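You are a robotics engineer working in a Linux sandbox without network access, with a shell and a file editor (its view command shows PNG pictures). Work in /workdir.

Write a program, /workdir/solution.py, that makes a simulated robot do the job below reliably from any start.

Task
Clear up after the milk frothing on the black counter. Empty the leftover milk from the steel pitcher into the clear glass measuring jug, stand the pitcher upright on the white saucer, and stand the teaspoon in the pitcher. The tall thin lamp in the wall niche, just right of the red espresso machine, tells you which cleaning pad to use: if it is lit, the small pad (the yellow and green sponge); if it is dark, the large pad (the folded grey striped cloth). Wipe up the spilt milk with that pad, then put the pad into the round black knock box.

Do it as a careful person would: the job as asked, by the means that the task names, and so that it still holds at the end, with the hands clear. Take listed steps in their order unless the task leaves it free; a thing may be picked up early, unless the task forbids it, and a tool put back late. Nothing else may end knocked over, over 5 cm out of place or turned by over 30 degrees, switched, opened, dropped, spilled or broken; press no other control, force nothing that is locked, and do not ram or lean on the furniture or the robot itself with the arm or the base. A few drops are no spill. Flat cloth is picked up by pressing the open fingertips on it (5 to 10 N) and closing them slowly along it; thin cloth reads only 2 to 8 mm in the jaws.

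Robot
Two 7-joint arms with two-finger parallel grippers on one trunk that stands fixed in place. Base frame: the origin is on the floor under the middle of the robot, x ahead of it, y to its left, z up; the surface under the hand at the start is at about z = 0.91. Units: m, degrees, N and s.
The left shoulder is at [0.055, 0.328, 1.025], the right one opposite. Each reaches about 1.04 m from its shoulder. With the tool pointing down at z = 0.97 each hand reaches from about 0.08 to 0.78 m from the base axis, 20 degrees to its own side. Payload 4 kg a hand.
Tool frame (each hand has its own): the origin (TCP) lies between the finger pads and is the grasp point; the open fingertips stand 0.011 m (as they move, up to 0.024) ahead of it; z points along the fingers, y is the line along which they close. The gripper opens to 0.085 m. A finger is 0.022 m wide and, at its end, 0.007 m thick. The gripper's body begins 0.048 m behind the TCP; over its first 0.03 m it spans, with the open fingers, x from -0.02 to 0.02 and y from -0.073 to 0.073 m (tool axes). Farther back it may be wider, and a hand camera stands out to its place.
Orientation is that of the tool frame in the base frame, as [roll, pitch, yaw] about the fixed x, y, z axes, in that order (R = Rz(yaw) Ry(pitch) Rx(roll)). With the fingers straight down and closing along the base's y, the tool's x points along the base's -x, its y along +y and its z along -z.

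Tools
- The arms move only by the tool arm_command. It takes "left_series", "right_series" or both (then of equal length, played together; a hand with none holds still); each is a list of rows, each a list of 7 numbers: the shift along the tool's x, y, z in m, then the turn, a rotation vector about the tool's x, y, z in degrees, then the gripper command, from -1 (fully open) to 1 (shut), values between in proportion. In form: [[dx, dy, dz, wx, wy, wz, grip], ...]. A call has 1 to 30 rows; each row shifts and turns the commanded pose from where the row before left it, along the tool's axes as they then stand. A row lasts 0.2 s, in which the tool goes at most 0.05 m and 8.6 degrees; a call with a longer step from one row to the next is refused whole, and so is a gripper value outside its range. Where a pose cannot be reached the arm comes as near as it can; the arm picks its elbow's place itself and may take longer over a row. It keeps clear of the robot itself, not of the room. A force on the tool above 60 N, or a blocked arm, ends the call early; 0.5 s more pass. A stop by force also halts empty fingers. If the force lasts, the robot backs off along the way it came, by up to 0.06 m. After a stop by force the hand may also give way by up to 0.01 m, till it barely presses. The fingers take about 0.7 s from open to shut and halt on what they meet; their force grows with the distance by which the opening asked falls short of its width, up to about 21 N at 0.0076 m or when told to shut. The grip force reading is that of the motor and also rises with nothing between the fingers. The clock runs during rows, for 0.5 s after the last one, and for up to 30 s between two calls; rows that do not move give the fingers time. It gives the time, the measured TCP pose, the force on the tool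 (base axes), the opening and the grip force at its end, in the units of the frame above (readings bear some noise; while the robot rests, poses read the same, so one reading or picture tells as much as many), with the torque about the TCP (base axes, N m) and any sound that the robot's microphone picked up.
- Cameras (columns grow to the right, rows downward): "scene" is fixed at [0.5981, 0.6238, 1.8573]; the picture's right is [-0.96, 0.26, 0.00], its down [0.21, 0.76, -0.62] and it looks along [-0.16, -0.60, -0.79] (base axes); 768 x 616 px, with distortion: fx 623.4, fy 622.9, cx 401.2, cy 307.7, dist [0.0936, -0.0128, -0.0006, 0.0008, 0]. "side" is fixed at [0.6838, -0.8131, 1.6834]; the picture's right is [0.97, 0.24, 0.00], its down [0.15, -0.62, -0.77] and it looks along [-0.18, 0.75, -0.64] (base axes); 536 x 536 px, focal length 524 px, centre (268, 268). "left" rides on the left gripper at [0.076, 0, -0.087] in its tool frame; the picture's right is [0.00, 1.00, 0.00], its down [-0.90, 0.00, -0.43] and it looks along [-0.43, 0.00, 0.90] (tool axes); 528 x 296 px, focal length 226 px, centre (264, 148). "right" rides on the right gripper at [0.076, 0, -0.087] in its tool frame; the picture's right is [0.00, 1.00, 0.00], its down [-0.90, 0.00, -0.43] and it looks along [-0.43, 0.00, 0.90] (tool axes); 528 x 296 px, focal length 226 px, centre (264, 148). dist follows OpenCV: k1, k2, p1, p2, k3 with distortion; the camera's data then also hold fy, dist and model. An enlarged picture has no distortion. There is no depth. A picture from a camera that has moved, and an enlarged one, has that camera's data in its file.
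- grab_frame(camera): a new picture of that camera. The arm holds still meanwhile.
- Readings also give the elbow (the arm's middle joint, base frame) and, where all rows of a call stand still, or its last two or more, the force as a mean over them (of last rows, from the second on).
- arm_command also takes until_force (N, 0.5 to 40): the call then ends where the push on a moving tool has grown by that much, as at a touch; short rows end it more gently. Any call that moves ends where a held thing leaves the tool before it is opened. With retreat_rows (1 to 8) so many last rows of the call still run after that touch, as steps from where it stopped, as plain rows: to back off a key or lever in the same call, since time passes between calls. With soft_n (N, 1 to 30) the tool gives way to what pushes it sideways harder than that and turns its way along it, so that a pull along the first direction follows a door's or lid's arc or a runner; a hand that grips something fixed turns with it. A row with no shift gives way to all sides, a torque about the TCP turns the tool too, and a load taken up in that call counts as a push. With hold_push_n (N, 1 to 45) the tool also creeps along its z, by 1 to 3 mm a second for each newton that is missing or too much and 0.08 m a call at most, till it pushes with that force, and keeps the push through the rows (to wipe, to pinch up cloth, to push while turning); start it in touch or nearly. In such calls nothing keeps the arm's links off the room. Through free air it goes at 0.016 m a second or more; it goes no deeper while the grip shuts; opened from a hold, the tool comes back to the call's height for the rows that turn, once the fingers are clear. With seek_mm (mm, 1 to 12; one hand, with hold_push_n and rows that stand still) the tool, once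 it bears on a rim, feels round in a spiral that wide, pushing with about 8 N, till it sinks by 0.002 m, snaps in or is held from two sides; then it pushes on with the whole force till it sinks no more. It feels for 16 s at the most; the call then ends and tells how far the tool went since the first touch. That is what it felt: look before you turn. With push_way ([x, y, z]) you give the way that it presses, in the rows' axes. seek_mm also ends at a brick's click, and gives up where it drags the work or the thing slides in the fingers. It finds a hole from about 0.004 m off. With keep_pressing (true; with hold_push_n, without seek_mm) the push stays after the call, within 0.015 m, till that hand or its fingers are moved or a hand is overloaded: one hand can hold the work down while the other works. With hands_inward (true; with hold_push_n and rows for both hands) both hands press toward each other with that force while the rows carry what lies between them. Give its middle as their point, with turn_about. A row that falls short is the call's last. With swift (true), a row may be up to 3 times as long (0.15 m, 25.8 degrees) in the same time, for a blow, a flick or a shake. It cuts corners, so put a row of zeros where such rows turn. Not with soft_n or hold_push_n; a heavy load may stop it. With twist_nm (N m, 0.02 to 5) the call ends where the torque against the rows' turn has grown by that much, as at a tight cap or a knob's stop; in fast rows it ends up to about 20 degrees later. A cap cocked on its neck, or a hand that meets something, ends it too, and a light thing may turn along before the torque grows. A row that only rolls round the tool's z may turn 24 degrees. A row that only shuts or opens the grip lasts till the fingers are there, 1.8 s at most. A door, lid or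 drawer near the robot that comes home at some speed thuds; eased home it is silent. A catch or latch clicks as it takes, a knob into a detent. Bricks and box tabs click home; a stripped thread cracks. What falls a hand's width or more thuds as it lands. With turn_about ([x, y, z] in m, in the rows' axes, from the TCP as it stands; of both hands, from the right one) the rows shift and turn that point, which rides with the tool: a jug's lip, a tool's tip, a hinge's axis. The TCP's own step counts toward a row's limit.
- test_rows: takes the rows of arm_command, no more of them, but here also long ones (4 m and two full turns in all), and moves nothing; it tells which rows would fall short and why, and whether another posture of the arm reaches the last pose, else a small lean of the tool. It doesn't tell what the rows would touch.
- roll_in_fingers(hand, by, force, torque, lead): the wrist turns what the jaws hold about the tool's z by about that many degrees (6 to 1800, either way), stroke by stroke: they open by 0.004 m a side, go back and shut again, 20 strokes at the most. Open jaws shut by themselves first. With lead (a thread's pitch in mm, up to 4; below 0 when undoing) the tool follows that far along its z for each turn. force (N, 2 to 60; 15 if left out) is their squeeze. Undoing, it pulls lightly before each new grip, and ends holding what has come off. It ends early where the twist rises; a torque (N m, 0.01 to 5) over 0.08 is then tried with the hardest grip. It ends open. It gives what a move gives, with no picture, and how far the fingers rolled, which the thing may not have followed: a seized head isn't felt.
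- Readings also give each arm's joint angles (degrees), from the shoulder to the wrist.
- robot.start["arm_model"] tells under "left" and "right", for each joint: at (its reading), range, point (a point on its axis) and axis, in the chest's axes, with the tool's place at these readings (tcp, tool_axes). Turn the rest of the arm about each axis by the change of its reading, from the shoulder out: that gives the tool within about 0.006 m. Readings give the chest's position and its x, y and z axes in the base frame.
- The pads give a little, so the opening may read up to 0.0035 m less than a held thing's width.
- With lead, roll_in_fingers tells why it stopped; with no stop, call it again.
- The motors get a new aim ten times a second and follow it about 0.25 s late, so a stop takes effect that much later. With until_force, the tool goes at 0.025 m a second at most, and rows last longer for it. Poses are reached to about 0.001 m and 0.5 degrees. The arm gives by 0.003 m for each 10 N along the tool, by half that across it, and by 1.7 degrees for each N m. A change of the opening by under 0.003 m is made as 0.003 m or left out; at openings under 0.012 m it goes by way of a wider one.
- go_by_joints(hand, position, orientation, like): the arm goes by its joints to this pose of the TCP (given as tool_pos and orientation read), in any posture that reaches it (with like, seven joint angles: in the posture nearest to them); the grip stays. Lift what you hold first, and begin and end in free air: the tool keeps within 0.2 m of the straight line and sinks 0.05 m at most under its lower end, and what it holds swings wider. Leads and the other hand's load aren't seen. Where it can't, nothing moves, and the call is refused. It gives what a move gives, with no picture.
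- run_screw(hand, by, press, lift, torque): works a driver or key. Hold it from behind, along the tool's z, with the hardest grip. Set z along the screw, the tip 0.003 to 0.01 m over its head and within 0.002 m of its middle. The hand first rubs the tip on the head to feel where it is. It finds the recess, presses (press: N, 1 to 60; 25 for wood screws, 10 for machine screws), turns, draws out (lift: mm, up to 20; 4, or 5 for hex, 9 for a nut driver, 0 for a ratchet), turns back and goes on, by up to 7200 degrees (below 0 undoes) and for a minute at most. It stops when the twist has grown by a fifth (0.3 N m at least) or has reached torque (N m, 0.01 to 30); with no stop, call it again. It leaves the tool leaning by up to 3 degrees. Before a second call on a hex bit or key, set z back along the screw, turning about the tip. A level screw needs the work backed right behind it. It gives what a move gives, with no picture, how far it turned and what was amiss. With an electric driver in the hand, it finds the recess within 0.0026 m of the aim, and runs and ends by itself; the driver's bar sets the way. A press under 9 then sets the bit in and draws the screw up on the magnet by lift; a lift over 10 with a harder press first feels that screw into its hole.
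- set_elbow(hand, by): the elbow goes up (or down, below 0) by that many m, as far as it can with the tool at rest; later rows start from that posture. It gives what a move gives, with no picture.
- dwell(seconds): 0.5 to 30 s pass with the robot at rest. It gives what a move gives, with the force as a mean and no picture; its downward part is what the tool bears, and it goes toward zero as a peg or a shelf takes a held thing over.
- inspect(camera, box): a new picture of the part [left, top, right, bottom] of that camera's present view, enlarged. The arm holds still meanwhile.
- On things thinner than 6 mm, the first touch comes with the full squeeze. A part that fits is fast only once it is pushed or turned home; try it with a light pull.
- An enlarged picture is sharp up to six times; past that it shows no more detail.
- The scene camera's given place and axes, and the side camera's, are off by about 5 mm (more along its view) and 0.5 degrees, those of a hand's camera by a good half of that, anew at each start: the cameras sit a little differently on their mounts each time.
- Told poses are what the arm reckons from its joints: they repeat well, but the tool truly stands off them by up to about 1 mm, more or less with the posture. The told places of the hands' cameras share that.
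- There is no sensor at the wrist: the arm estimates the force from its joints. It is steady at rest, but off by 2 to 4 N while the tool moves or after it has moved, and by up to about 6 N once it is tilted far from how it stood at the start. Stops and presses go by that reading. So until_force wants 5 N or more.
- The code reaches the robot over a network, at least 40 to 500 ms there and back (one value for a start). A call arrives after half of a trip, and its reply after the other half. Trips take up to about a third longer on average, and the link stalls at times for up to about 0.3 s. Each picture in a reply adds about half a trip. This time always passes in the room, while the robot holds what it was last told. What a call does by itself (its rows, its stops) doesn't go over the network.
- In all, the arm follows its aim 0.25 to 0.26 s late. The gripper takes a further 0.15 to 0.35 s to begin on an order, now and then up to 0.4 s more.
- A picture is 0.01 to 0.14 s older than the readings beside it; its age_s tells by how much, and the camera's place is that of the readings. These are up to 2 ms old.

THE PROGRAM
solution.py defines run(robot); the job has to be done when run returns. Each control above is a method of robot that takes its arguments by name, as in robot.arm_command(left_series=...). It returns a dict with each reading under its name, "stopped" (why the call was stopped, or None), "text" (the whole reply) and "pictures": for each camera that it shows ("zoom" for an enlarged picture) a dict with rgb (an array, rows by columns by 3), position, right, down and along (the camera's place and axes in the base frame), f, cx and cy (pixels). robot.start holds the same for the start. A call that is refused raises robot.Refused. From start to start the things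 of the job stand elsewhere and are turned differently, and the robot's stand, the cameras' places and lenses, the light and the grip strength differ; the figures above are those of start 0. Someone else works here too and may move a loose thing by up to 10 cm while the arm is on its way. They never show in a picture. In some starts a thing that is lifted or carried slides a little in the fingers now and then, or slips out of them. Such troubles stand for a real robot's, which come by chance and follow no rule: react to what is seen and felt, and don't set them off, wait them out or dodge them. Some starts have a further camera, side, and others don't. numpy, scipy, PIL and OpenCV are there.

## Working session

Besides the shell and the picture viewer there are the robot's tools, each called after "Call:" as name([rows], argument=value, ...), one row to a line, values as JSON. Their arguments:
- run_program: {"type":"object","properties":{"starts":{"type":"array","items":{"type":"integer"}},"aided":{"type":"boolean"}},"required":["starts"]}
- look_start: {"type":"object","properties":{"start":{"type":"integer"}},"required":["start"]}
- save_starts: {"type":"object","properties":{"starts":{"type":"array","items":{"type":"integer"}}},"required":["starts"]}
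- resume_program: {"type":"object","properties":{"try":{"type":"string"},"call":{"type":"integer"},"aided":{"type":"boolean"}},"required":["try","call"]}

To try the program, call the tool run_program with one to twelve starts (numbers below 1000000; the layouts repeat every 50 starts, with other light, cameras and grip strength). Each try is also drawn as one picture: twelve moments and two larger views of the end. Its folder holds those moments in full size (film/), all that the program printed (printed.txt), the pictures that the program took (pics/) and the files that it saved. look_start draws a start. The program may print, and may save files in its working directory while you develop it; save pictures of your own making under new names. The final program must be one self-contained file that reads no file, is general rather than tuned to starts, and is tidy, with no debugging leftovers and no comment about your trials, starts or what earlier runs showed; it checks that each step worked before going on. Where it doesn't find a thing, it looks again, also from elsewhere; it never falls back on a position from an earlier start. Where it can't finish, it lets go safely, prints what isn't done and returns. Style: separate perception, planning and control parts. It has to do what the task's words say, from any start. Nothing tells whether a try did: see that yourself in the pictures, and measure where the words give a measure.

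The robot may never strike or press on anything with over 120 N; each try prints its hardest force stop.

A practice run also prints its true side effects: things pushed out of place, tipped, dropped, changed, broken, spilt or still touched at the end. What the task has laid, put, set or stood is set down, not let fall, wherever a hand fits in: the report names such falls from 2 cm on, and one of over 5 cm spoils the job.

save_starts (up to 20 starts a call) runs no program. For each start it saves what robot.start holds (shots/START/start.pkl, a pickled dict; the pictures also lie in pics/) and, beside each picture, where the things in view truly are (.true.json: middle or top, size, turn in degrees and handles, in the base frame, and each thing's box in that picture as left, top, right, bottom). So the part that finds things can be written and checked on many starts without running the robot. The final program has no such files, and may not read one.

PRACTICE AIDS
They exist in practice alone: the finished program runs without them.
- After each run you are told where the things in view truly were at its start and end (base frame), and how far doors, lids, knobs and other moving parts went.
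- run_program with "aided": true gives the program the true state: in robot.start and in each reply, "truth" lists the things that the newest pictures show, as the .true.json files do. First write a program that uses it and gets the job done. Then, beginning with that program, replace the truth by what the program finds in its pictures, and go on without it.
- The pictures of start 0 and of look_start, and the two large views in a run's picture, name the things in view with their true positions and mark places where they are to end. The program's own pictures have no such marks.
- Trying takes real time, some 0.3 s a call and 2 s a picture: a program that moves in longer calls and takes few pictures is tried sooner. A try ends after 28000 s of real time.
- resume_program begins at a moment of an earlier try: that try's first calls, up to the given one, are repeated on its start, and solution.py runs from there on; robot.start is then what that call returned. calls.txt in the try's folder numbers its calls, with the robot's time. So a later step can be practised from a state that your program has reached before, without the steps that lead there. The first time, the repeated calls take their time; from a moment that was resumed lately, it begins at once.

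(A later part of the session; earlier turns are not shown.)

```bash
cd /workdir; cat src/30_tracking.py dev/dry.py dev/why.py; head -c 2500 runs/027_start20/log.txt; cat runs/029_start70/printed.txt
```

```text
# ---------------------------------------------------------------- perception: keeping track of things

class Eyes:
    """The cameras."""

    def __init__(self, link, arms):
        self.link, self.arms = link, arms
        pictures = link.robot.start["pictures"]
        self.mounts = {camera: np.eye(4) for camera in pictures}
        self.first = [self.view_of(camera, pictures[camera]) for camera in SIDES]

    def view_of(self, camera, picture):
        return View(camera, picture, self.mounts[camera], [limb for arm in self.arms for limb in arm.limbs()])

    def view(self, camera):
        return self.view_of(camera, self.link.call("grab_frame", camera=camera)["pictures"][camera])

    def views(self):
        return [self.view(camera) for camera in self.mounts]

    def close_up(self, view, point, reach):
        """An enlarged picture of a ball round a point, from a camera that still stands as in `view`."""
        box = view.box_round(point, reach)
        if box is None:
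            return view
        close = self.view_of(view.camera, self.link.call("inspect", camera=view.camera, box=box)["pictures"]["zoom"])
        close.counter_level = view.counter_level
        return close

    def close_ups(self, views, point, reach):
        """Enlarged pictures from the cameras that see most of a place."""
        sights = np.array([view.sight_of(point, reach) for view in views])
        chosen = [index for index in np.argsort(-sights)[:3] if sights[index] > max(0.6 * sights.max(), 0.2)]
        return [self.close_up(views[index], point, reach + 0.04) for index in chosen]


class Scene:
    """Where things stood when they were last seen."""

    def __init__(self, eyes):
        self.eyes = eyes
        self.things = {}                        # sightings of what stands by itself
        self.loose = set(LOOKS)                 # what should be standing by itself
        self.stowed = set()                     # what has been let go inside another thing
        self.machine = None                     # the espresso machine's corner
        self.spill = np.zeros((0, 2))           # points with milk on them

    def remove(self, name):
        self.loose.discard(name)
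        self.things.pop(name, None)

    def expect(self, name, pose):
        """Notes that a thing has been left at or below a pose, till it is seen there."""
        self.loose.add(name)
        self.stowed.discard(name)
        self.things[name] = Sighting(self.standing(name, pose[:2, 3]), heading_of(pose[:2, 0]), 0.0)

    def standing(self, name, place):
        """Where the foot of a thing is that stands at a place: on the counter or in the saucer."""
        saucer = self.things.get("saucer")
        raised = name == "pitcher" and saucer and distance(place, saucer.place) < 0.025
        return np.r_[place[:2], TOP + SAUCER_WELL if raised else TOP]

    def open_counter(self):
        """The corners of the part of the counter on which the things of the job may stand."""
        return self.machine + OPEN_COUNTER[0], self.machine + OPEN_COUNTER[1]

    def cylinders(self, without=()):
        """Upright cylinders (x, y, radius, top) that cover the things."""
        cylinders = [(*placed(thing.pose, (offset, 0, 0))[:2], radius, thing.place[2] + height)
                     for name, thing in self.things.items() if name not in without for offset, radius, height in BULK[name]]
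        if "spoon" in self.stowed and "pitcher" in self.things.keys() - without:
            cylinders.append((*self.things["pitcher"].place[:2], 0.05, TOP + 0.16))
        if len(self.spill) and "spill" not in without:
            middle, radius = cv2.minEnclosingCircle(self.spill.astype(np.float32))
            cylinders.append((*middle, radius, TOP + 0.003))
        return cylinders

    def partners(self, name):
        """A thing, and what may stand on or under it."""
        return ("pitcher", "saucer") if name in ("pitcher", "saucer") else (name,)

    def unblocked(self, views, name):
        """The views without the parts in which something taller stands before a flat thing."""
        if BULK[name][0][2] > 0.05:
            return views
        tall = [cylinder for cylinder in self.cylinders(self.partners(name)) if cylinder[3] > TOP + 0.05]
        return [view.without(tall) for view in views]

    def seek(self, name, views, near=None):
        """The best match of a thing, anywhere or within a nudge of a sighting; None out of sight."""
        views = self.unblocked(views, name)
        taken = [thing.place for other, thing in self.things.items() if other not in self.partners(name)]
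        if near is None:
            rough = search(LOOKS[name], views, *self.open_counter(), TOP, taken)
        else:
            rough = search(LOOKS[name], views, near.place[:2] - 0.125, near.place[:2] + 0.125, near.place[2], taken)
        return rough and refine(LOOKS[name], views, replace(rough, place=self.standing(name, rough.place)))

    def survey(self, views):
        """Finds what has not been found yet, and follows what is no longer at its place."""
        for name in sorted(self.loose, key=list(LOOKS).index):
            look, known = LOOKS[name], self.things.get(name)
            if known and max(view.sight_of(known.place, look.size) for view in self.unblocked(views, name)) < 0.6:
                continue
            found = self.seek(name, views, known)
            if found and found.score >= look.enough and not found.is_near(known):
                self.things[name] = found

    def sight(self, name, near=None):
        """Looks round, and then closely at one thing; gives its sighting, or None.

        A weaker match will do where it only bears out the place at which the thing was before.
        """
        views, look, known = self.eyes.views(), LOOKS[name], self.things.get(name)
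        self.survey(views)
        rough = self.seek(name, views, near)
        if rough is None:
            return None
        middle = rough.place + (0, 0, 0.8 * BULK[name][0][2])
        close = self.eyes.close_ups(self.unblocked(views, name), middle, look.size)
        found = pinpoint(look, self.unblocked(close, name), rough, known)
        if found is None or found.score < look.enough * (0.7 if found.is_near(known) else 1):
            return None
        self.things[name] = found
        return found

    def has_moved(self, name):
        """Whether a thing now shows at another place than before."""
        known = self.things[name]
        found = self.sight(name, known)
        return found is not None and not found.is_near(known)

    def shows_inside(self, name, tint, height, radius, share):
        """Whether a share of the disc at a height within a vessel shows a tint."""
        centre = self.things[name].place + (0, 0, height)
        return tint_share(self.eyes.close_ups(self.eyes.views(), centre, radius), tint, centre, radius) > share

    def find_spill(self):
        """Looks for the largest patch of milk on the open counter; tells whether there is one."""
        views = [view.without(self.cylinders(["spill"])) for view in self.eyes.views()]
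        low, high = self.open_counter()
        blobs = [blob for blob in find_milk(views, low, high - 0.05) or [] if len(blob) > 100]
        if blobs:
            self.spill = blobs[0]
        return bool(blobs)

    def is_wiped(self):
        """Looks closely at where the milk was; tells whether that place is in sight and clean."""
        middle, things = np.r_[self.spill.mean(0), TOP], self.cylinders(["spill"])
        views = self.eyes.close_ups([view.without(things) for view in self.eyes.views()], middle, 0.06)
        views = [view.without(things) for view in views]
        if max((view.sight_of(middle, 0.05) for view in views), default=0) < 0.7:
            return False
        return all(len(blob) < 20 for blob in find_milk(views, self.spill.min(0) - 0.02, self.spill.max(0) + 0.02))


"""kinematic dry run with true places instead of pictures: python3 dev/dry.py STARTS [seed]"""
import sys,time,pickle,json,glob,traceback
sys.path.insert(0,'/workdir/dev')
import os; os.environ['OMP_NUM_THREADS']=os.environ['OPENBLAS_NUM_THREADS']='1'
exec(open('/workdir/dev/per.py').read())
for f in sorted(glob.glob('/workdir/src/[5-9]*.py')): exec(compile(open(f).read(),f,'exec'))
class Fake:
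    class Refused(Exception): pass
    def __init__(s,n):
        s.start=pickle.load(open(f'/workdir/shots/{n}/start.pkl','rb')); s.k={h:Kinematics(s.start,h) for h in SIDES}
        s.q={h:np.radians(s.start[h+'_joint angles']) for h in s.k}; s.d={k:v for k,v in s.start.items() if k!='pictures'}; s.t=0; s.rng=np.random.default_rng(n); s.width=0; s.last={}
    def out(s,stopped=None):
        d=dict(s.d); d['stopped']=stopped
        for h in s.k:
            T=s.k[h].forward(s.q[h])[0]; d[h+'_tool_pos']=T[:3,3].round(4).tolist(); d[h+'_orientation']=Rotation.from_matrix(T[:3,:3]).as_euler('xyz',degrees=True).tolist(); d[h+'_joint angles']=np.degrees(s.q[h]).round(1).tolist()
        return d
    def arm_command(s,**kw):
        for h in s.k:
            T=s.k[h].forward(s.q[h])[0]; rows=kw.get(h+'_series',[])
            if 'until_force' in kw and len(rows)<20: rows=rows[:len(rows)//2+1]
            for r in rows:
                assert np.linalg.norm(r[:3])<=.05 and np.linalg.norm(r[3:6])<=8.6,r
                D=np.eye(4); D[:3,3]=r[:3]; D[:3,:3]=Rotation.from_rotvec(r[3:6],degrees=True).as_matrix(); T=T@D
                q=s.k[h].reach(s.q[h],T); assert q is not None and s.k[h].margin(q)>-1,('reach',np.degrees(s.q[h]))
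                s.q[h]=q; s.t+=.2; s.d[h+'_opening']=max((1-r[6])/2*.085,s.width); s.d[h+'_grasp_force']=20*((1-r[6])/2*.085<s.width); s.width*=(1-r[6])/2*.085<s.width or r[6]>=s.last.get(h,-1); s.last[h]=r[6]
        s.t+=.7
        return s.out('touch' if 'until_force' in kw and len(rows)<20 else None)
    def go_by_joints(s,hand,like,position,orientation):
        q=np.radians(like); T=s.k[hand].forward(q)[0]; q2=s.k[hand].reach(q+np.radians(2)*s.rng.normal(size=7),T)
        s.t+=1+np.degrees(np.abs(q-s.q[hand]).max())/20; s.q[hand]=q if q2 is None else q2; return s.out()
    def __getattr__(s,n): return lambda **kw: s.out()
SHIFT={1:(.05,.05),4:(.1,.1),5:(.1,.1),13:(.05,.1)}
def layout(n,seed=0):
    T={k:np.array(v) for k,v in truth(n).items()}
    if 'cloth' not in T:
        mp='/workdir/dev/stands.json'; T['cloth']=np.r_[json.load(open(mp))[str(n)],0]
    spill=T['cloth'][:2]+(.02,-.365); machine=T['cloth'][:2]+(.255,.196)
    if seed:
        rng=np.random.default_rng(seed*100+n); R={'pitcher':.07,'jug':.085,'saucer':.061,'spoon':.07,'sponge':.056,'knock box':.07,'cloth':.07}
        for k in T:
            if k!='cloth': T[k][2]=rng.uniform(-180,180)
        k=rng.choice([k for k in T if k!='cloth'])
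        for _ in range(100):
            p=T[k][:2]+rng.uniform(.04,.1)*unit(rng.uniform(0,360))
            if all(distance(p,T[o])>R[k]+R[o]+.01 for o in T if o!=k) and distance(p,spill)>R[k]+.04 and machine[0]-.39+R[k]<p[0]<machine[0]+.16-R[k] and p[1]<machine[1]-.06-R[k]: T[k][:2]=p; break
    return T,spill,machine
def dry(n,seed=0,pad='sponge',verbose=False):
    T,spill,machine=layout(n,seed); robot=Fake(n); job=Job(robot); sc=job.scene; w=job.worker; log=[]
    job.eyes.views=lambda:[]; job.eyes.close_ups=lambda *a:[]
    sc.survey=lambda v:None; sc.is_wiped=lambda:True; sc.shows_inside=lambda *a:True
    def sight(name,near=None):
        t=sc.things.get(name)
        if t: t.score=1.
        return t
    sc.sight=sight
    def fs(): sc.spill=spill+np.vstack([arc((.035,.025))]); return True
    sc.find_spill=fs
    def look_round():
        assert w.go(w.left,facing_lamp(0)); sc.machine=machine
        for a in w.arms: w.stand_by(a)
        for k,v in T.items(): sc.things[k]=Sighting(np.r_[v[:2],TOP],v[2],1.)
        fs(); job.pad=pad
    job.look_round=look_round
    co=w.close_on
    def close_on(arm,name,pose,sq):
        robot.width={'pitcher':.006 if arm.opening<.05 else .065,'spoon':.007,'sponge':.032,'cloth':.01}[name]; co(arm,name,pose,sq)
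    w.close_on=close_on
    if 'patch' in globals(): patch(job,robot)
    for a in w.arms:
        def li(plan,a=a,f=a.lead_in):
            if len(plan.option.path)>1: log.append('%s%.1f/%d'%(a.side[0],plan.cost,len(plan.route))+('[%.1f]'%plan.option.cost if plan.option.cost>.05 else ''))
            if verbose: print(a.side,plan.cost,[np.degrees(q).round() for q in plan.route])
            f(plan)
        a.lead_in=li
    t=time.time(); print(n,seed,end=': ')
    try: job.run()
    except Exception: traceback.print_exc()
    print('    cpu %.0f sim %.0f'%(time.time()-t,robot.t),*log,flush=True)
if __name__=='__main__':
    ATTEMPTS=int(os.environ.get('ATT',1))
    for n in eval(sys.argv[1]): dry(n,int(sys.argv[2]) if len(sys.argv)>2 else 0,os.environ.get('PAD','sponge'),os.environ.get('V'))
"""python3 dev/why.py PAD n:seed ... : which part of the pad's errands has no way"""
import sys
src=open('/workdir/dev/dry.py').read().split("if __name__")[0]; exec(src)
pad=sys.argv[1]
for a in sys.argv[2:]:
    n,seed=map(int,a.split(':')); T,spill,machine=layout(n,seed); job=Job(Fake(n)); sc=job.scene; w=job.worker; sc.machine=machine
    for arm in w.arms: w.stand_by(arm)
    for k,v in T.items(): sc.things[k]=Sighting(np.r_[v[:2],TOP],v[2],1.)
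    sc.spill=spill+arc((.035,.025)); sc.things['pitcher'].place=sc.things['saucer'].place+(0,0,.013); del sc.things['spoon']; o=[]
    for arm in w.arms:
        f=w.foresight; p=next(f.plans(arm,arm.joints,None,fetching(pad,grips(pad))),None); o.append('%s take %s'%(arm.side,p and round(p.cost,1)))
        for e,nm in ((WIPE[pad],'wipe'),(INTO_BOX[pad],'box')):
            g=p.option.detail if p else grips(pad)[0][0]
            q=next(f.plans(arm,arm.joints,Load(pad,g),e,.008),None); o.append('%s %s'%(nm,q and round(q.cost,1)))
    print(a,'box',T['knock box'].round(2),'pad',T[pad].round(2),'machine',machine.round(2),*o,flush=True)
STEP look_round #0
  PLAN left cost 0.37/0.00 hd 25 dsc 45 cam -0.7 [0.45 0.27 1.28] [ -1 -10 -30  87  32  74 124]
#1 4/6 go_ l   [0.4498, 0.2696, 1.2801] F [0.8, -1.8, -1.9] o 0.085 0.1 [1, 0, 1, 0, 1, 0, -1]  
  MACHINE [0.668 0.568]
  PLAN left cost 0.35/0.00 hd -15 dsc 45 cam 0.7 [0.4  0.37 1.33] [-37 -18   0  85 -34  83  47]
#4 10/18 go_ l   [0.3996, 0.3701, 1.3299] F [-2.0, -1.7, 2.3] o 0.085 0.1 [3, 0, 2, 0, 1, 0, -1]  
  PLAN right cost 0.57/0.00 hd 15 dsc 45 cam 0.7 [ 0.4  -0.37  1.33] [-37 -18   0  85 -34  83  47]
#5 17/30 go_ r   [0.4, -0.3701, 1.33] F [2.8, -1.1, -0.4] o 0.085 0.0 [3, 0, 2, 0, 1, -1, -1]  
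  SURVEY pitcher 0.369 -0.418 130 s0.67 err -1 0 -0
  SURVEY jug 0.542 -0.123 89 s0.30 err 1 0 -1
  SURVEY knock box 0.772 0.375 97 s0.63 err -1 -0 -1
  SURVEY saucer 0.781 -0.475 0 s0.91 err -3 0 -0
  SURVEY spoon 0.469 -0.290 155 s0.63 err -1 -0 -0
  SURVEY sponge 0.322 0.185 126 s0.75 err -1 4 -0
  SURVEY cloth 0.430 0.380 103 s0.79 err -1 -1 -0
STEP empty_pitcher #11
  PLAN right cost 0.64/0.00 hd 39 dsc 10 cam 1.0 [ 0.415 -0.469  0.977] [-120   61  -60  117  -31   56  135]
#12 33/84 go_ r   [0.4232, -0.5136, 1.0917] F [2.2, -1.1, 0.7] o 0.085 0.1 [1, 0, 2, 0, -1, 0, 0]  
#13 36/90 go_ r   [0.3495, -0.5211, 0.992] F [2.2, -2.3, -1.8] o 0.085 0.1 [0, 0, 0, 0, 0, 0, 0]  
  SIGHT #14-17 pitcher 0.369 -0.418 130 s0.74 err -1 0 -0
#18 42/113 arm r 3  [0.3507, -0.521, 0.9919] F [2.1, -4.1, -1.4] o 0.085 0.0   
#19 44/115 arm r 3  [0.3507, -0.521, 0.9914] F [3.2, -2.3, -0.6] o 0.0261 0.1   
#20 47/120 arm r 7  [0.4148, -0.4689, 0.9773] F [0.5, -3.2, -0.2] o 0.0261 0.0   
#21 49/125 arm r 5  [0.4145, -0.4689, 0.977] F [0.9, -2.8, -1.1] o 0.0055 25.1   
  HOLD pitcher centre in own axes [-15.  -5.  48.] {'yaw': 131.0, 'tilt': 0, 'foot_top_z': [0.91, 1.007]}
#22 52/131 arm r 9  [0.4159, -0.4688, 1.1169] F [2.7, -2.9, -5.3] o 0.0055 24.5   
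  HOLD pitcher centre in own axes [-15.  -6.  49.] {'yaw': 131.0, 'tilt': 0, 'foot_top_z': [1.05, 1.147]}
  PLAN right cost 0.90/0.00 hd 72 dsc 9 cam 0.9 [ 0.66  -0.153  1.136] [-13  38   0  85  96 -82 -51]
#23 55/139 go_ r   [0.6119, -0.3929, 1.2169] F [1.5, -2.7, -3.2] o 0.0055 24.3 [-6, -27, 31, 0, -86, 4, 72]  
TROUBLE the right arm took another posture
  PLAN right cost 0.83/0.00 hd 72 dsc 9 cam 0.9 [ 0.66  -0.153  1.136] [-13  38   0  85  96 -82 -51]
#27 63/163 go_ r   [0.6108, -0.3113, 1.2284] F [0.8, -3.1, -3.4] o 0.0055 24.7 [0, 0, 0, 0, 0, 0, 1]  
#28 67/173 go_ r   [0.8086, -0.3013, 1.1366] F [0.8, -3.empty_pitcher: no arm has a way to the pitcher
empty_pitcher: no arm has a way to the pitcher
empty_pitcher: no arm has a way to the pitcher
empty_pitcher: no arm has a way to the pitcher
empty_pitcher: no arm has a way to the pitcher
empty_pitcher: no arm has a way to the pitcher
empty_pitcher: no arm has a way to the pitcher
empty_pitcher: no arm has a way to the pitcher
Not done: empty the pitcher into the jug; stand the pitcher on the saucer; stand the teaspoon in the pitcher; wipe up the spilt milk; put the pad into the knock box
```

```bash
cd /workdir; cat dev/per.py; cat dev/debug.py; cat src/40_kinematics.py | sed -n 1,160p
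```

```text
"""offline perception helpers"""
import pickle,json,glob,sys,time
sys.path.insert(0,'/workdir/dev')
from mont import mont
exec(open('/workdir/dev/exp_head.py').read())
for f in sorted(glob.glob('/workdir/src/[0-4]*.py')): exec(compile(open(f).read(),f,'exec'))
S12=[1,2,3,5,6,7,8,11,12,13,21,32]
np.set_printoptions(precision=4,suppress=True,linewidth=170)
def truth(s):
    T={}
    for f in glob.glob(f'/workdir/shots/{s}/pics/*.true.json'):
        for x in json.load(open(f))['things']: T[x['name']]=x
    o={}
    t=T['milk pitcher']; o['pitcher']=(*(t['centre'][:2]+.0165*unit(t['yaw'])),t['yaw'])
    t=T['measuring jug']; o['jug']=(*(t['centre'][:2]+.0205*unit(t['yaw'])),t['yaw'])
    for k,n in (('saucer','saucer'),('spoon','teaspoon'),('knock box','knock box')): t=T[n]; o[k]=(*t['centre'][:2],t['yaw']+90*(k=='knock box'))
    for k,n in (('sponge','sponge'),('cloth','bar cloth')):
        if n in T:
            t=T[n]; C=np.array(t['corners']); a,b=C[1]-C[0],C[2]-C[1]
            o[k]=(*C[:,:2].mean(0),heading_of(a if np.hypot(*a[:2])>np.hypot(*b[:2]) else b))
    return o
def limbs_of(start,rd):
    L=[]
    for h in SIDES: L+=Kinematics(start,h).limbs(np.radians(rd[h+'_joint angles']),rd[h+'_opening'])
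    return L
def start_views(s):
    d=pickle.load(open(f'/workdir/shots/{s}/start.pkl','rb')); L=limbs_of(d,d)
    return d,[View(n,p,np.eye(4),L) for n,p in d['pictures'].items()]
def survey(s,side=True):
    d,V0=start_views(s); log=pickle.load(open(f'/workdir/runs/015_start{s}/log.pkl','rb'))
    mk=lambda k,cam,m=np.eye(4): View(cam,log[k]['pic'],m,limbs_of(d,log[k]['readings']))
    names=[n for n in d['pictures'] if side or n!='side']
    V1=[mk(n,n) for n in names]
    V0=[v for v in V0 if v.camera in names]
    mounts=calibrate([v for v in V0 if v.camera in SIDES]+[mk('lamp','left')]+V1)
    for v in V0: v.pose=v.told@mounts[v.camera]
    Z={k:mk(k,k.split(':')[0],mounts[k.split(':')[0]]) for k in log if ':' in k and k.split(':')[0] in names}
    Z['lamp']=mk('lampzoom','left',mounts['left']); Z['lampwide']=mk('lamp','left',mounts['left'])
    return V0,V1,Z,mounts
def tried(run):
    """views of a debug run by call number (my numbering, as in log.txt)"""
    dump=pickle.load(open(f'/workdir/runs/{run}/views.pkl','rb'))[2:]; files=[f for f in sorted(glob.glob(f'/workdir/runs/{run}/pics/*.png'),key=lambda f:int(f.split('/')[-1].split('_')[0])) if '/000_' not in f]
    assert len(dump)==len(files),(len(dump),len(files)); out={}
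    class Lazy(dict):
        def __missing__(s,n):
            d,f=out[n]; v=View(d['camera'],{**d['picture'],'rgb':cv2.imread(f)[...,::-1].copy()},d['mount'],d['limbs']); v.info=d; v.zoom='zoom' in f; v.file=f; s[n]=v
            if v.zoom: v.counter_level=s[max(m for m in out if m<n and out[m][0]['camera']==d['camera'] and 'zoom' not in out[m][1])].counter_level
            return v
        def span(s,a,b,zoom=None): return [s[n] for n in range(a,b+1) if n in out and (zoom is None or s[n].zoom==zoom)]
    for d,f in zip(dump,files): out[d['n']]=(d,f)
    return Lazy()
def show(views,cols=3,w=420,mask=True):
    ims=[]
    for v in views:
        im=v.rgb[...,::-1].copy()
        if mask: cv2.drawContours(im,cv2.findContours(1-v.clear,cv2.RETR_LIST,cv2.CHAIN_APPROX_NONE)[0],-1,(255,0,255),1)
        im=cv2.resize(im,(w,int(im.shape[0]*w/im.shape[1])),interpolation=cv2.INTER_AREA); cv2.putText(im,'%d %s'%(v.info['n'],v.camera),(3,14),0,.45,(0,255,255)); ims.append(im)
    cv2.imwrite('/workdir/dev/m.png',mont(ims,cols))
def steps_of(run):
    """step name -> (first call, last call, list of (a,b,text) sights)"""
    import re
    out={}; cur=None
    for l in open(f'/workdir/runs/{run}/log.txt'):
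        if l.startswith('STEP'):
            n=int(l.split('#')[1])
            if cur: out[cur][1]=n
            cur=l.split()[1]; out[cur]=[n+1,9999,[]]
        m=re.match(r'  SIGHT #(\d+)-(\d+) (.*)',l)
        if m: out[cur][2].append((int(m[1]),int(m[2]),m[3]))
    return out
def scene_at(v):
    sc=Scene(None); sc.things={k:Sighting(p,y,.5) for k,(p,y) in v.info['things'].items()}; sc.spill=v.info['spill']; return sc
def true_at(v,name):
    t=v.info['truth'].get({'pitcher':'milk pitcher','jug':'measuring jug','spoon':'teaspoon','cloth':'bar cloth'}.get(name,name))
    if 'corners' in t and name in('sponge','cloth'):
        C=np.array(t['corners']); a,b=C[1]-C[0],C[2]-C[1]; return Sighting(np.r_[C[:,:2].mean(0),TOP],heading_of(a if np.hypot(*a[:2])>np.hypot(*b[:2]) else b),1)
    yaw=t.get('yaw',0); return Sighting(np.r_[np.array(t['centre'][:2])+{'pitcher':.0165,'jug':.0205}.get(name,0)*unit(yaw),t['foot_top_z'][0] if name=='pitcher' else TOP],yaw+90*(name=='knock box'),1)


# ---- dev only
import time as _time, traceback as _tb, pickle as _pickle
_LOG = open('log.txt', 'w'); _T0 = _time.time(); _N = [0]; _TR = {}; _JOB = []; _DUMP = []
_NAMES = {'pitcher': 'milk pitcher', 'jug': 'measuring jug', 'spoon': 'teaspoon', 'cloth': 'bar cloth'}
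def _log(*a): print(*a, file=_LOG, flush=True)
_call = Link.call
def _logged(self, control, **kw):
    _N[0] += 1
    r = _call(self, control, **kw)
    for x in r.get('truth') or []: _TR[x['name']] = x
    if control in ('grab_frame', 'inspect'):
        return r
    h = kw.get('hand') or ('left' if 'left_series' in kw else 'right')
    extra = {k: v for k, v in kw.items() if k in ('until_force', 'hold_push_n')}
    n = len(kw.get(h + '_series', []))
    dq = np.round(np.array(r[h + '_joint angles']) - kw['like']).astype(int).tolist() if 'like' in kw else ''
    _log('#%d %.0f/%.0f' % (_N[0], r['time'], _time.time() - _T0), control[:3], h[0], n or '', extra or '', r[h + '_tool_pos'], 'F', r[h + '_force'], 'o', r[h + '_opening'], r[h + '_grasp_force'], dq,
         (r['stopped'] or '')[:150], [l for l in r['text'].split('\n') if 'sound' in l or 'heard' in l] or '')
    return r
Link.call = _logged
def _true(name):
    t = _TR.get(_NAMES.get(name, name))
    if t is None: return None
    if 'corners' in t and name in ('sponge', 'cloth'):
        C = np.array(t['corners']); a, b = C[1] - C[0], C[2] - C[1]
        return np.r_[C[:, :2].mean(0), heading_of(a if np.hypot(*a[:2]) > np.hypot(*b[:2]) else b)]
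    yaw = t.get('yaw', 0)
    return np.r_[np.array(t['centre'][:2]) + {'pitcher': .0165, 'jug': .0205}.get(name, 0) * unit(yaw), yaw + 90 * (name == 'knock box')]
def _err(name, s):
    t = _true(name); p = LOOKS[name].period or 1e-9
    e = '' if t is None else ' err %.0f %.0f %.0f' % (*(1000 * (s.place[:2] - t[:2])), (s.yaw - t[2] + p / 2) % p - p / 2)
    return '%s %.3f %.3f %.0f s%.2f%s' % (name, *s.place[:2], s.yaw, s.score, e)
_sight = Scene.sight
def _s(self, name, near=None):
    n = _N[0]; r = _sight(self, name, near); _log('  SIGHT #%d-%d' % (n + 1, _N[0]), _err(name, r) if r else name + ' NONE'); return r
Scene.sight = _s
_survey = Scene.survey
def _sv(self, views):
    old = dict(self.things); _survey(self, views)
    for k, v in self.things.items():
        if old.get(k) is not v: _log('  SURVEY', _err(k, v))
Scene.survey = _sv
_ts = tint_share
def tint_share(*a):
    r = _ts(*a); _log('  SHARE #%d' % _N[0], a[1].__name__, '%.2f' % r); return r
_iw = Scene.is_wiped
def _w(self):
    r = _iw(self); _log('  WIPED #%d' % _N[0], r); return r
Scene.is_wiped = _w
_fm = find_machine
def find_machine(v):
    r = _fm(v); _log('  MACHINE', r); return r
_li = Arm.lead_in
def _l(self, plan):
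    p = plan.option.path[min(1, len(plan.option.path) - 1)]
    _log('  PLAN', self.side, 'cost %.2f/%.2f' % (plan.cost, plan.option.cost), 'hd %.0f dsc %.0f cam %.1f' % (heading_of(p[:2, 2]), -np.degrees(np.arcsin(p[2, 2])), p[2, 0]), p[:3, 3].round(3), np.degrees(plan.route[-1]).round().astype(int)); _li(self, plan)
Arm.lead_in = _l
_ch = Worker.check_hold
def _c(self, arm):
    t = _TR.get(_NAMES.get(arm.load.name, arm.load.name))
    if t:
        want = arm.pose @ np.linalg.inv(arm.load.grip)
        _log('  HOLD', arm.load.name, 'centre in own axes', (1000 * placed(np.linalg.inv(want), t['centre'])).round(), {k: v for k, v in t.items() if k not in ('name', 'centre', 'box', 'size', 'handles')} if arm.load.name != 'sponge' else (1000 * placed(np.linalg.inv(want), t['corners'])).round().astype(int).tolist())
    _ch(arm)
Worker.check_hold = _c
_at = Job.attempt
def _a(self, step):
    _log('STEP', step.__name__, '#%d' % _N[0]); _JOB[:] = [self]; return _at(self, step)
Job.attempt = _a
_ti = Trouble.__init__
def _t(self, *a): _log('TROUBLE', *a); _ti(self, *a)
Trouble.__init__ = _t
_vo = Eyes.view_of
def _v(self, camera, picture):
    v = _vo(self, camera, picture)
    _DUMP.append(dict(n=_N[0], camera=camera, mount=self.mounts[camera], limbs=[l for a in self.arms for l in a.limbs()], picture={k: x for k, x in picture.items() if k != 'rgb'},
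                      arms={a.side: (a.pose, a.opening, a.load and (a.load.name, a.load.grip)) for a in self.arms}, truth=dict(_TR),
                      things={k: (s.place, s.yaw) for k, s in _JOB[0].scene.things.items()} if _JOB else {}, spill=_JOB[0].scene.spill if _JOB else None))
    return v
Eyes.view_of = _v
_run = run
def run(robot):
    try: _run(robot)
    finally: _pickle.dump(_DUMP, open('views.pkl', 'wb')); _log('END')
# ---------------------------------------------------------------- planning: the arms and what is in their way

class Kinematics:
    """One arm's joints, from the model that the robot gives."""

    def __init__(self, start, side):
        model, chest = start["arm_model"][side], np.array(start["chest position"])
        self.rest = np.radians(model["at"])
        self.limits = np.radians(model["range"])
        self.points = np.array(model["point"]) + chest
        self.axes = np.array(model["axis"]) / np.linalg.norm(model["axis"], axis=1)[:, None]
        self.skew = np.array([np.cross(np.eye(3), axis) for axis in self.axes])
        self.skew_squared = self.skew @ self.skew
        self.tool = shift(*(model["tcp"] + chest))
        self.tool[:3, :3] = Rotation.from_matrix(np.array(model["tool_axes"]).T).as_matrix()
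        self.wrist = placed(np.linalg.inv(self.tool), self.points[5])
        self.shoulder = np.array([*self.points[0, :2], self.points[1, 2]])

    def forward(self, joints):
        """The tool's pose, and a point and the axis of each joint."""
        change = (joints - self.rest)[:, None, None]
        turns = np.eye(3) + np.sin(change) * self.skew + (1 - np.cos(change)) * self.skew_squared
        links = np.tile(np.eye(4), (7, 1, 1))
        links[:, :3, :3] = turns
        links[:, :3, 3] = self.points - np.einsum("nij,nj->ni", turns, self.points)
        for index in range(1, 7):
            links[index] = links[index - 1] @ links[index]
        points = np.einsum("nij,nj->ni", links[:, :3, :3], self.points) + links[:, :3, 3]
        return links[6] @ self.tool, points, np.einsum("nij,nj->ni", links[:, :3, :3], self.axes)

    def reach(self, joints, goal):
        """The posture at a nearby pose, by the least joint motion, as the robot itself picks it."""
        for _ in range(8):
            pose, points, axes = self.forward(joints)
            swing = goal[:3, :3] @ pose[:3, :3].T
            error = np.r_[goal[:3, 3] - pose[:3, 3], (swing - swing.T)[[2, 0, 1], [1, 2, 0]] / 2]
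            if np.abs(error).max() < 1.5e-3:
                return joints
            jacobian = np.vstack([np.cross(axes, pose[:3, 3] - points).T, axes.T])
            joints = joints + jacobian.T @ np.linalg.solve(jacobian @ jacobian.T + 1e-4 * np.eye(6), error)
        return None

    def margin(self, joints):
        """Degrees left to the nearest end of a joint; an outstretched elbow counts as one."""
        room = np.minimum(joints - self.limits[:, 0], self.limits[:, 1] - joints)
        return float(np.degrees(min(room.min(), joints[3] - np.radians(15))))

    def follow(self, joints, poses, margin=JOINT_MARGIN):
        """The postures along a path, or None where the arm cannot follow it."""
        track = []
        for pose in poses:
            following = self.reach(joints, pose)
            if following is None or np.abs(following - joints).max() > 0.45:
                return None
            if self.margin(following) < min(margin, self.margin(joints) - 0.5):
                return None
            joints = following
            track.append(joints)
        return track

    def postures(self, pose, swivels=(0, -30, 30, -60, 60)):
        """Elbow-up postures that reach a pose."""
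        wrist, found = placed(pose, self.wrist), []
        for swivel in swivels:
            joints = np.radians([0, 20, swivel, 80, 0, 0, 0])
            joints[0] = self.axes[0, 2] * np.radians(heading_of(wrist - self.shoulder))
            for _ in range(25):
                straight, points, axes = self.forward(joints)
                error = wrist - points[5]
                if np.abs(error).max() < 2e-4:
                    break
                jacobian = np.cross(axes[[0, 1, 3]], points[5] - points[[0, 1, 3]]).T
                step = jacobian.T @ np.linalg.solve(jacobian @ jacobian.T + 1e-4 * np.eye(3), error)
                joints[[0, 1, 3]] += step / max(1, np.abs(step).max() / 0.5)
            else:
                continue
            signs = np.sign((axes[4:] @ straight[:3, :3])[[0, 1, 2], [2, 1, 2]])
            roll, bend, spin = euler_zyz(straight[:3, :3].T @ pose[:3, :3])
            for angles in ((roll, bend, spin), (roll + 180, -bend, spin + 180)):
                posture = np.r_[joints[:4], signs * np.radians(wrapped(np.array(angles)))]
                if self.margin(posture) >= JOINT_MARGIN:
                    found.append(posture)
        return found

    def link_balls(self, joints):
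        """The upper arm and the forearm as balls (rows of x, y, z and radius), with room to spare."""
        points = self.forward(joints)[1]
        shares = np.array([0.0, 0.25, 0.5, 0.75])[:, None]
        centres = np.vstack([points[3] + shares * (points[5] - points[3]), points[3] + shares[1:3] * (points[1] - points[3])])
        return np.c_[centres, [0.075, 0.07, 0.06, 0.055, 0.065, 0.065]]

    def limbs(self, joints, opening):
        """The arm, the hand and its fingers as chains of balls that cover them in a picture."""
        tool, points, _ = self.forward(joints)
        half, tip = opening / 2, tip_reach(opening)
        arm = np.c_[[points[0] - [0, 0, 0.3], points[1], points[3], points[5], placed(tool, (0, 0, -0.11))], [0.055] * 4 + [0.042]]
        parts = [[(0.078, 0, -0.10, 0.03), (0.055, 0, -0.15, 0.05), (-0.038, 0, -0.103, 0.026)]]
        parts += [[(0, side * (half + 0.004), tip - 0.006, 0.012), (0, side * (half + 0.008), tip - 0.04, 0.015),
                   (0, side * (0.04 + 0.3 * half), -0.06, 0.022), (0, 0, -0.06, 0.02)] for side in (1, -1)]
        return [arm] + [shape_at(tool, np.array(part)) for part in parts]


def euler_zyz(matrix):
    roll = np.arctan2(matrix[1, 2], matrix[0, 2])
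    rest = Rotation.from_euler("z", -roll).as_matrix() @ matrix
    return np.degrees([roll, np.arctan2(rest[0, 2], rest[2, 2]), np.arctan2(rest[1, 0], rest[1, 1])])


def tip_reach(opening):
    """How far the fingertips stand ahead of the tool's origin."""
    return 0.024 - 0.013 * (opening / FULL_OPENING) ** 2


def hand_shape(opening):
    """The hand as balls in the tool's axes; the four of the fingertips come first."""
    half, tip = opening / 2, tip_reach(opening)
    pairs = [(0.0, half + 0.003, tip - 0.009, 0.009), (0.0, half + 0.005, tip - 0.027, 0.012),
             (0.0, half + 0.014, tip - 0.051, 0.019), (0.0, 0.044 + 0.3 * half, -0.078, 0.020),
             (0.0, 0.018, -0.075, 0.023), (0.055, 0.026, -0.152, 0.026)]
    middle = [(0.078, 0.0, -0.100, 0.026), (-0.038, 0.0, -0.103, 0.024), (0.0, 0.0, -0.309, 0.055)]
    middle += [(0.0, 0.0, back, 0.041) for back in (-0.125, -0.165, -0.205, -0.25)]
    return np.array([(x, side * y, z, radius) for x, y, z, radius in pairs for side in (1, -1)] + middle)


def shape_at(pose, shape):
    return np.c_[placed(pose, shape[:, :3]), shape[:, 3]]


@dataclass
class Space:
    """What stands on and about the counter: upright cylinders (x, y, radius, top), boxes and balls."""
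    cylinders: list
    boxes: list
    balls: np.ndarray

    def clearance(self, balls):
        centres = balls[:, None, :3]
        x, y, radius, top = np.array(self.cylinders).T
        beyond = np.stack([np.hypot(centres[..., 0] - x, centres[..., 1] - y) - radius, centres[..., 2] - top], -1)
        low, high = np.array(self.boxes).transpose(1, 0, 2)
        gaps = [signed_distance(beyond), signed_distance(np.maximum(low - centres, centres - high)),
                np.linalg.norm(centres - self.balls[:, :3], axis=-1) - self.balls[:, 3]]
        return float((np.hstack(gaps) - balls[:, 3:]).min())

    def hand_clearance(self, poses, shape):
        """The least gap round a hand on its way; only its fingertips and its load may meet the counter."""
        balls = np.array([shape_at(pose, shape) for pose in poses])
        body = balls[:, 4:len(hand_shape(0))]
        return min(self.clearance(balls.reshape(-1, 4)), (body[..., 2] - body[..., 3]).min() - TOP)

    def link_clearance(self, kinematics, track):
        balls = np.vstack([kinematics.link_balls(joints) for joints in track])
        return min(self.clearance(balls), (balls[:, 2] - balls[:, 3]).min() - TOP)


def signed_distance(beyond):
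    return np.linalg.norm(np.maximum(beyond, 0), axis=-1) + np.minimum(beyond.max(-1), 0)
```

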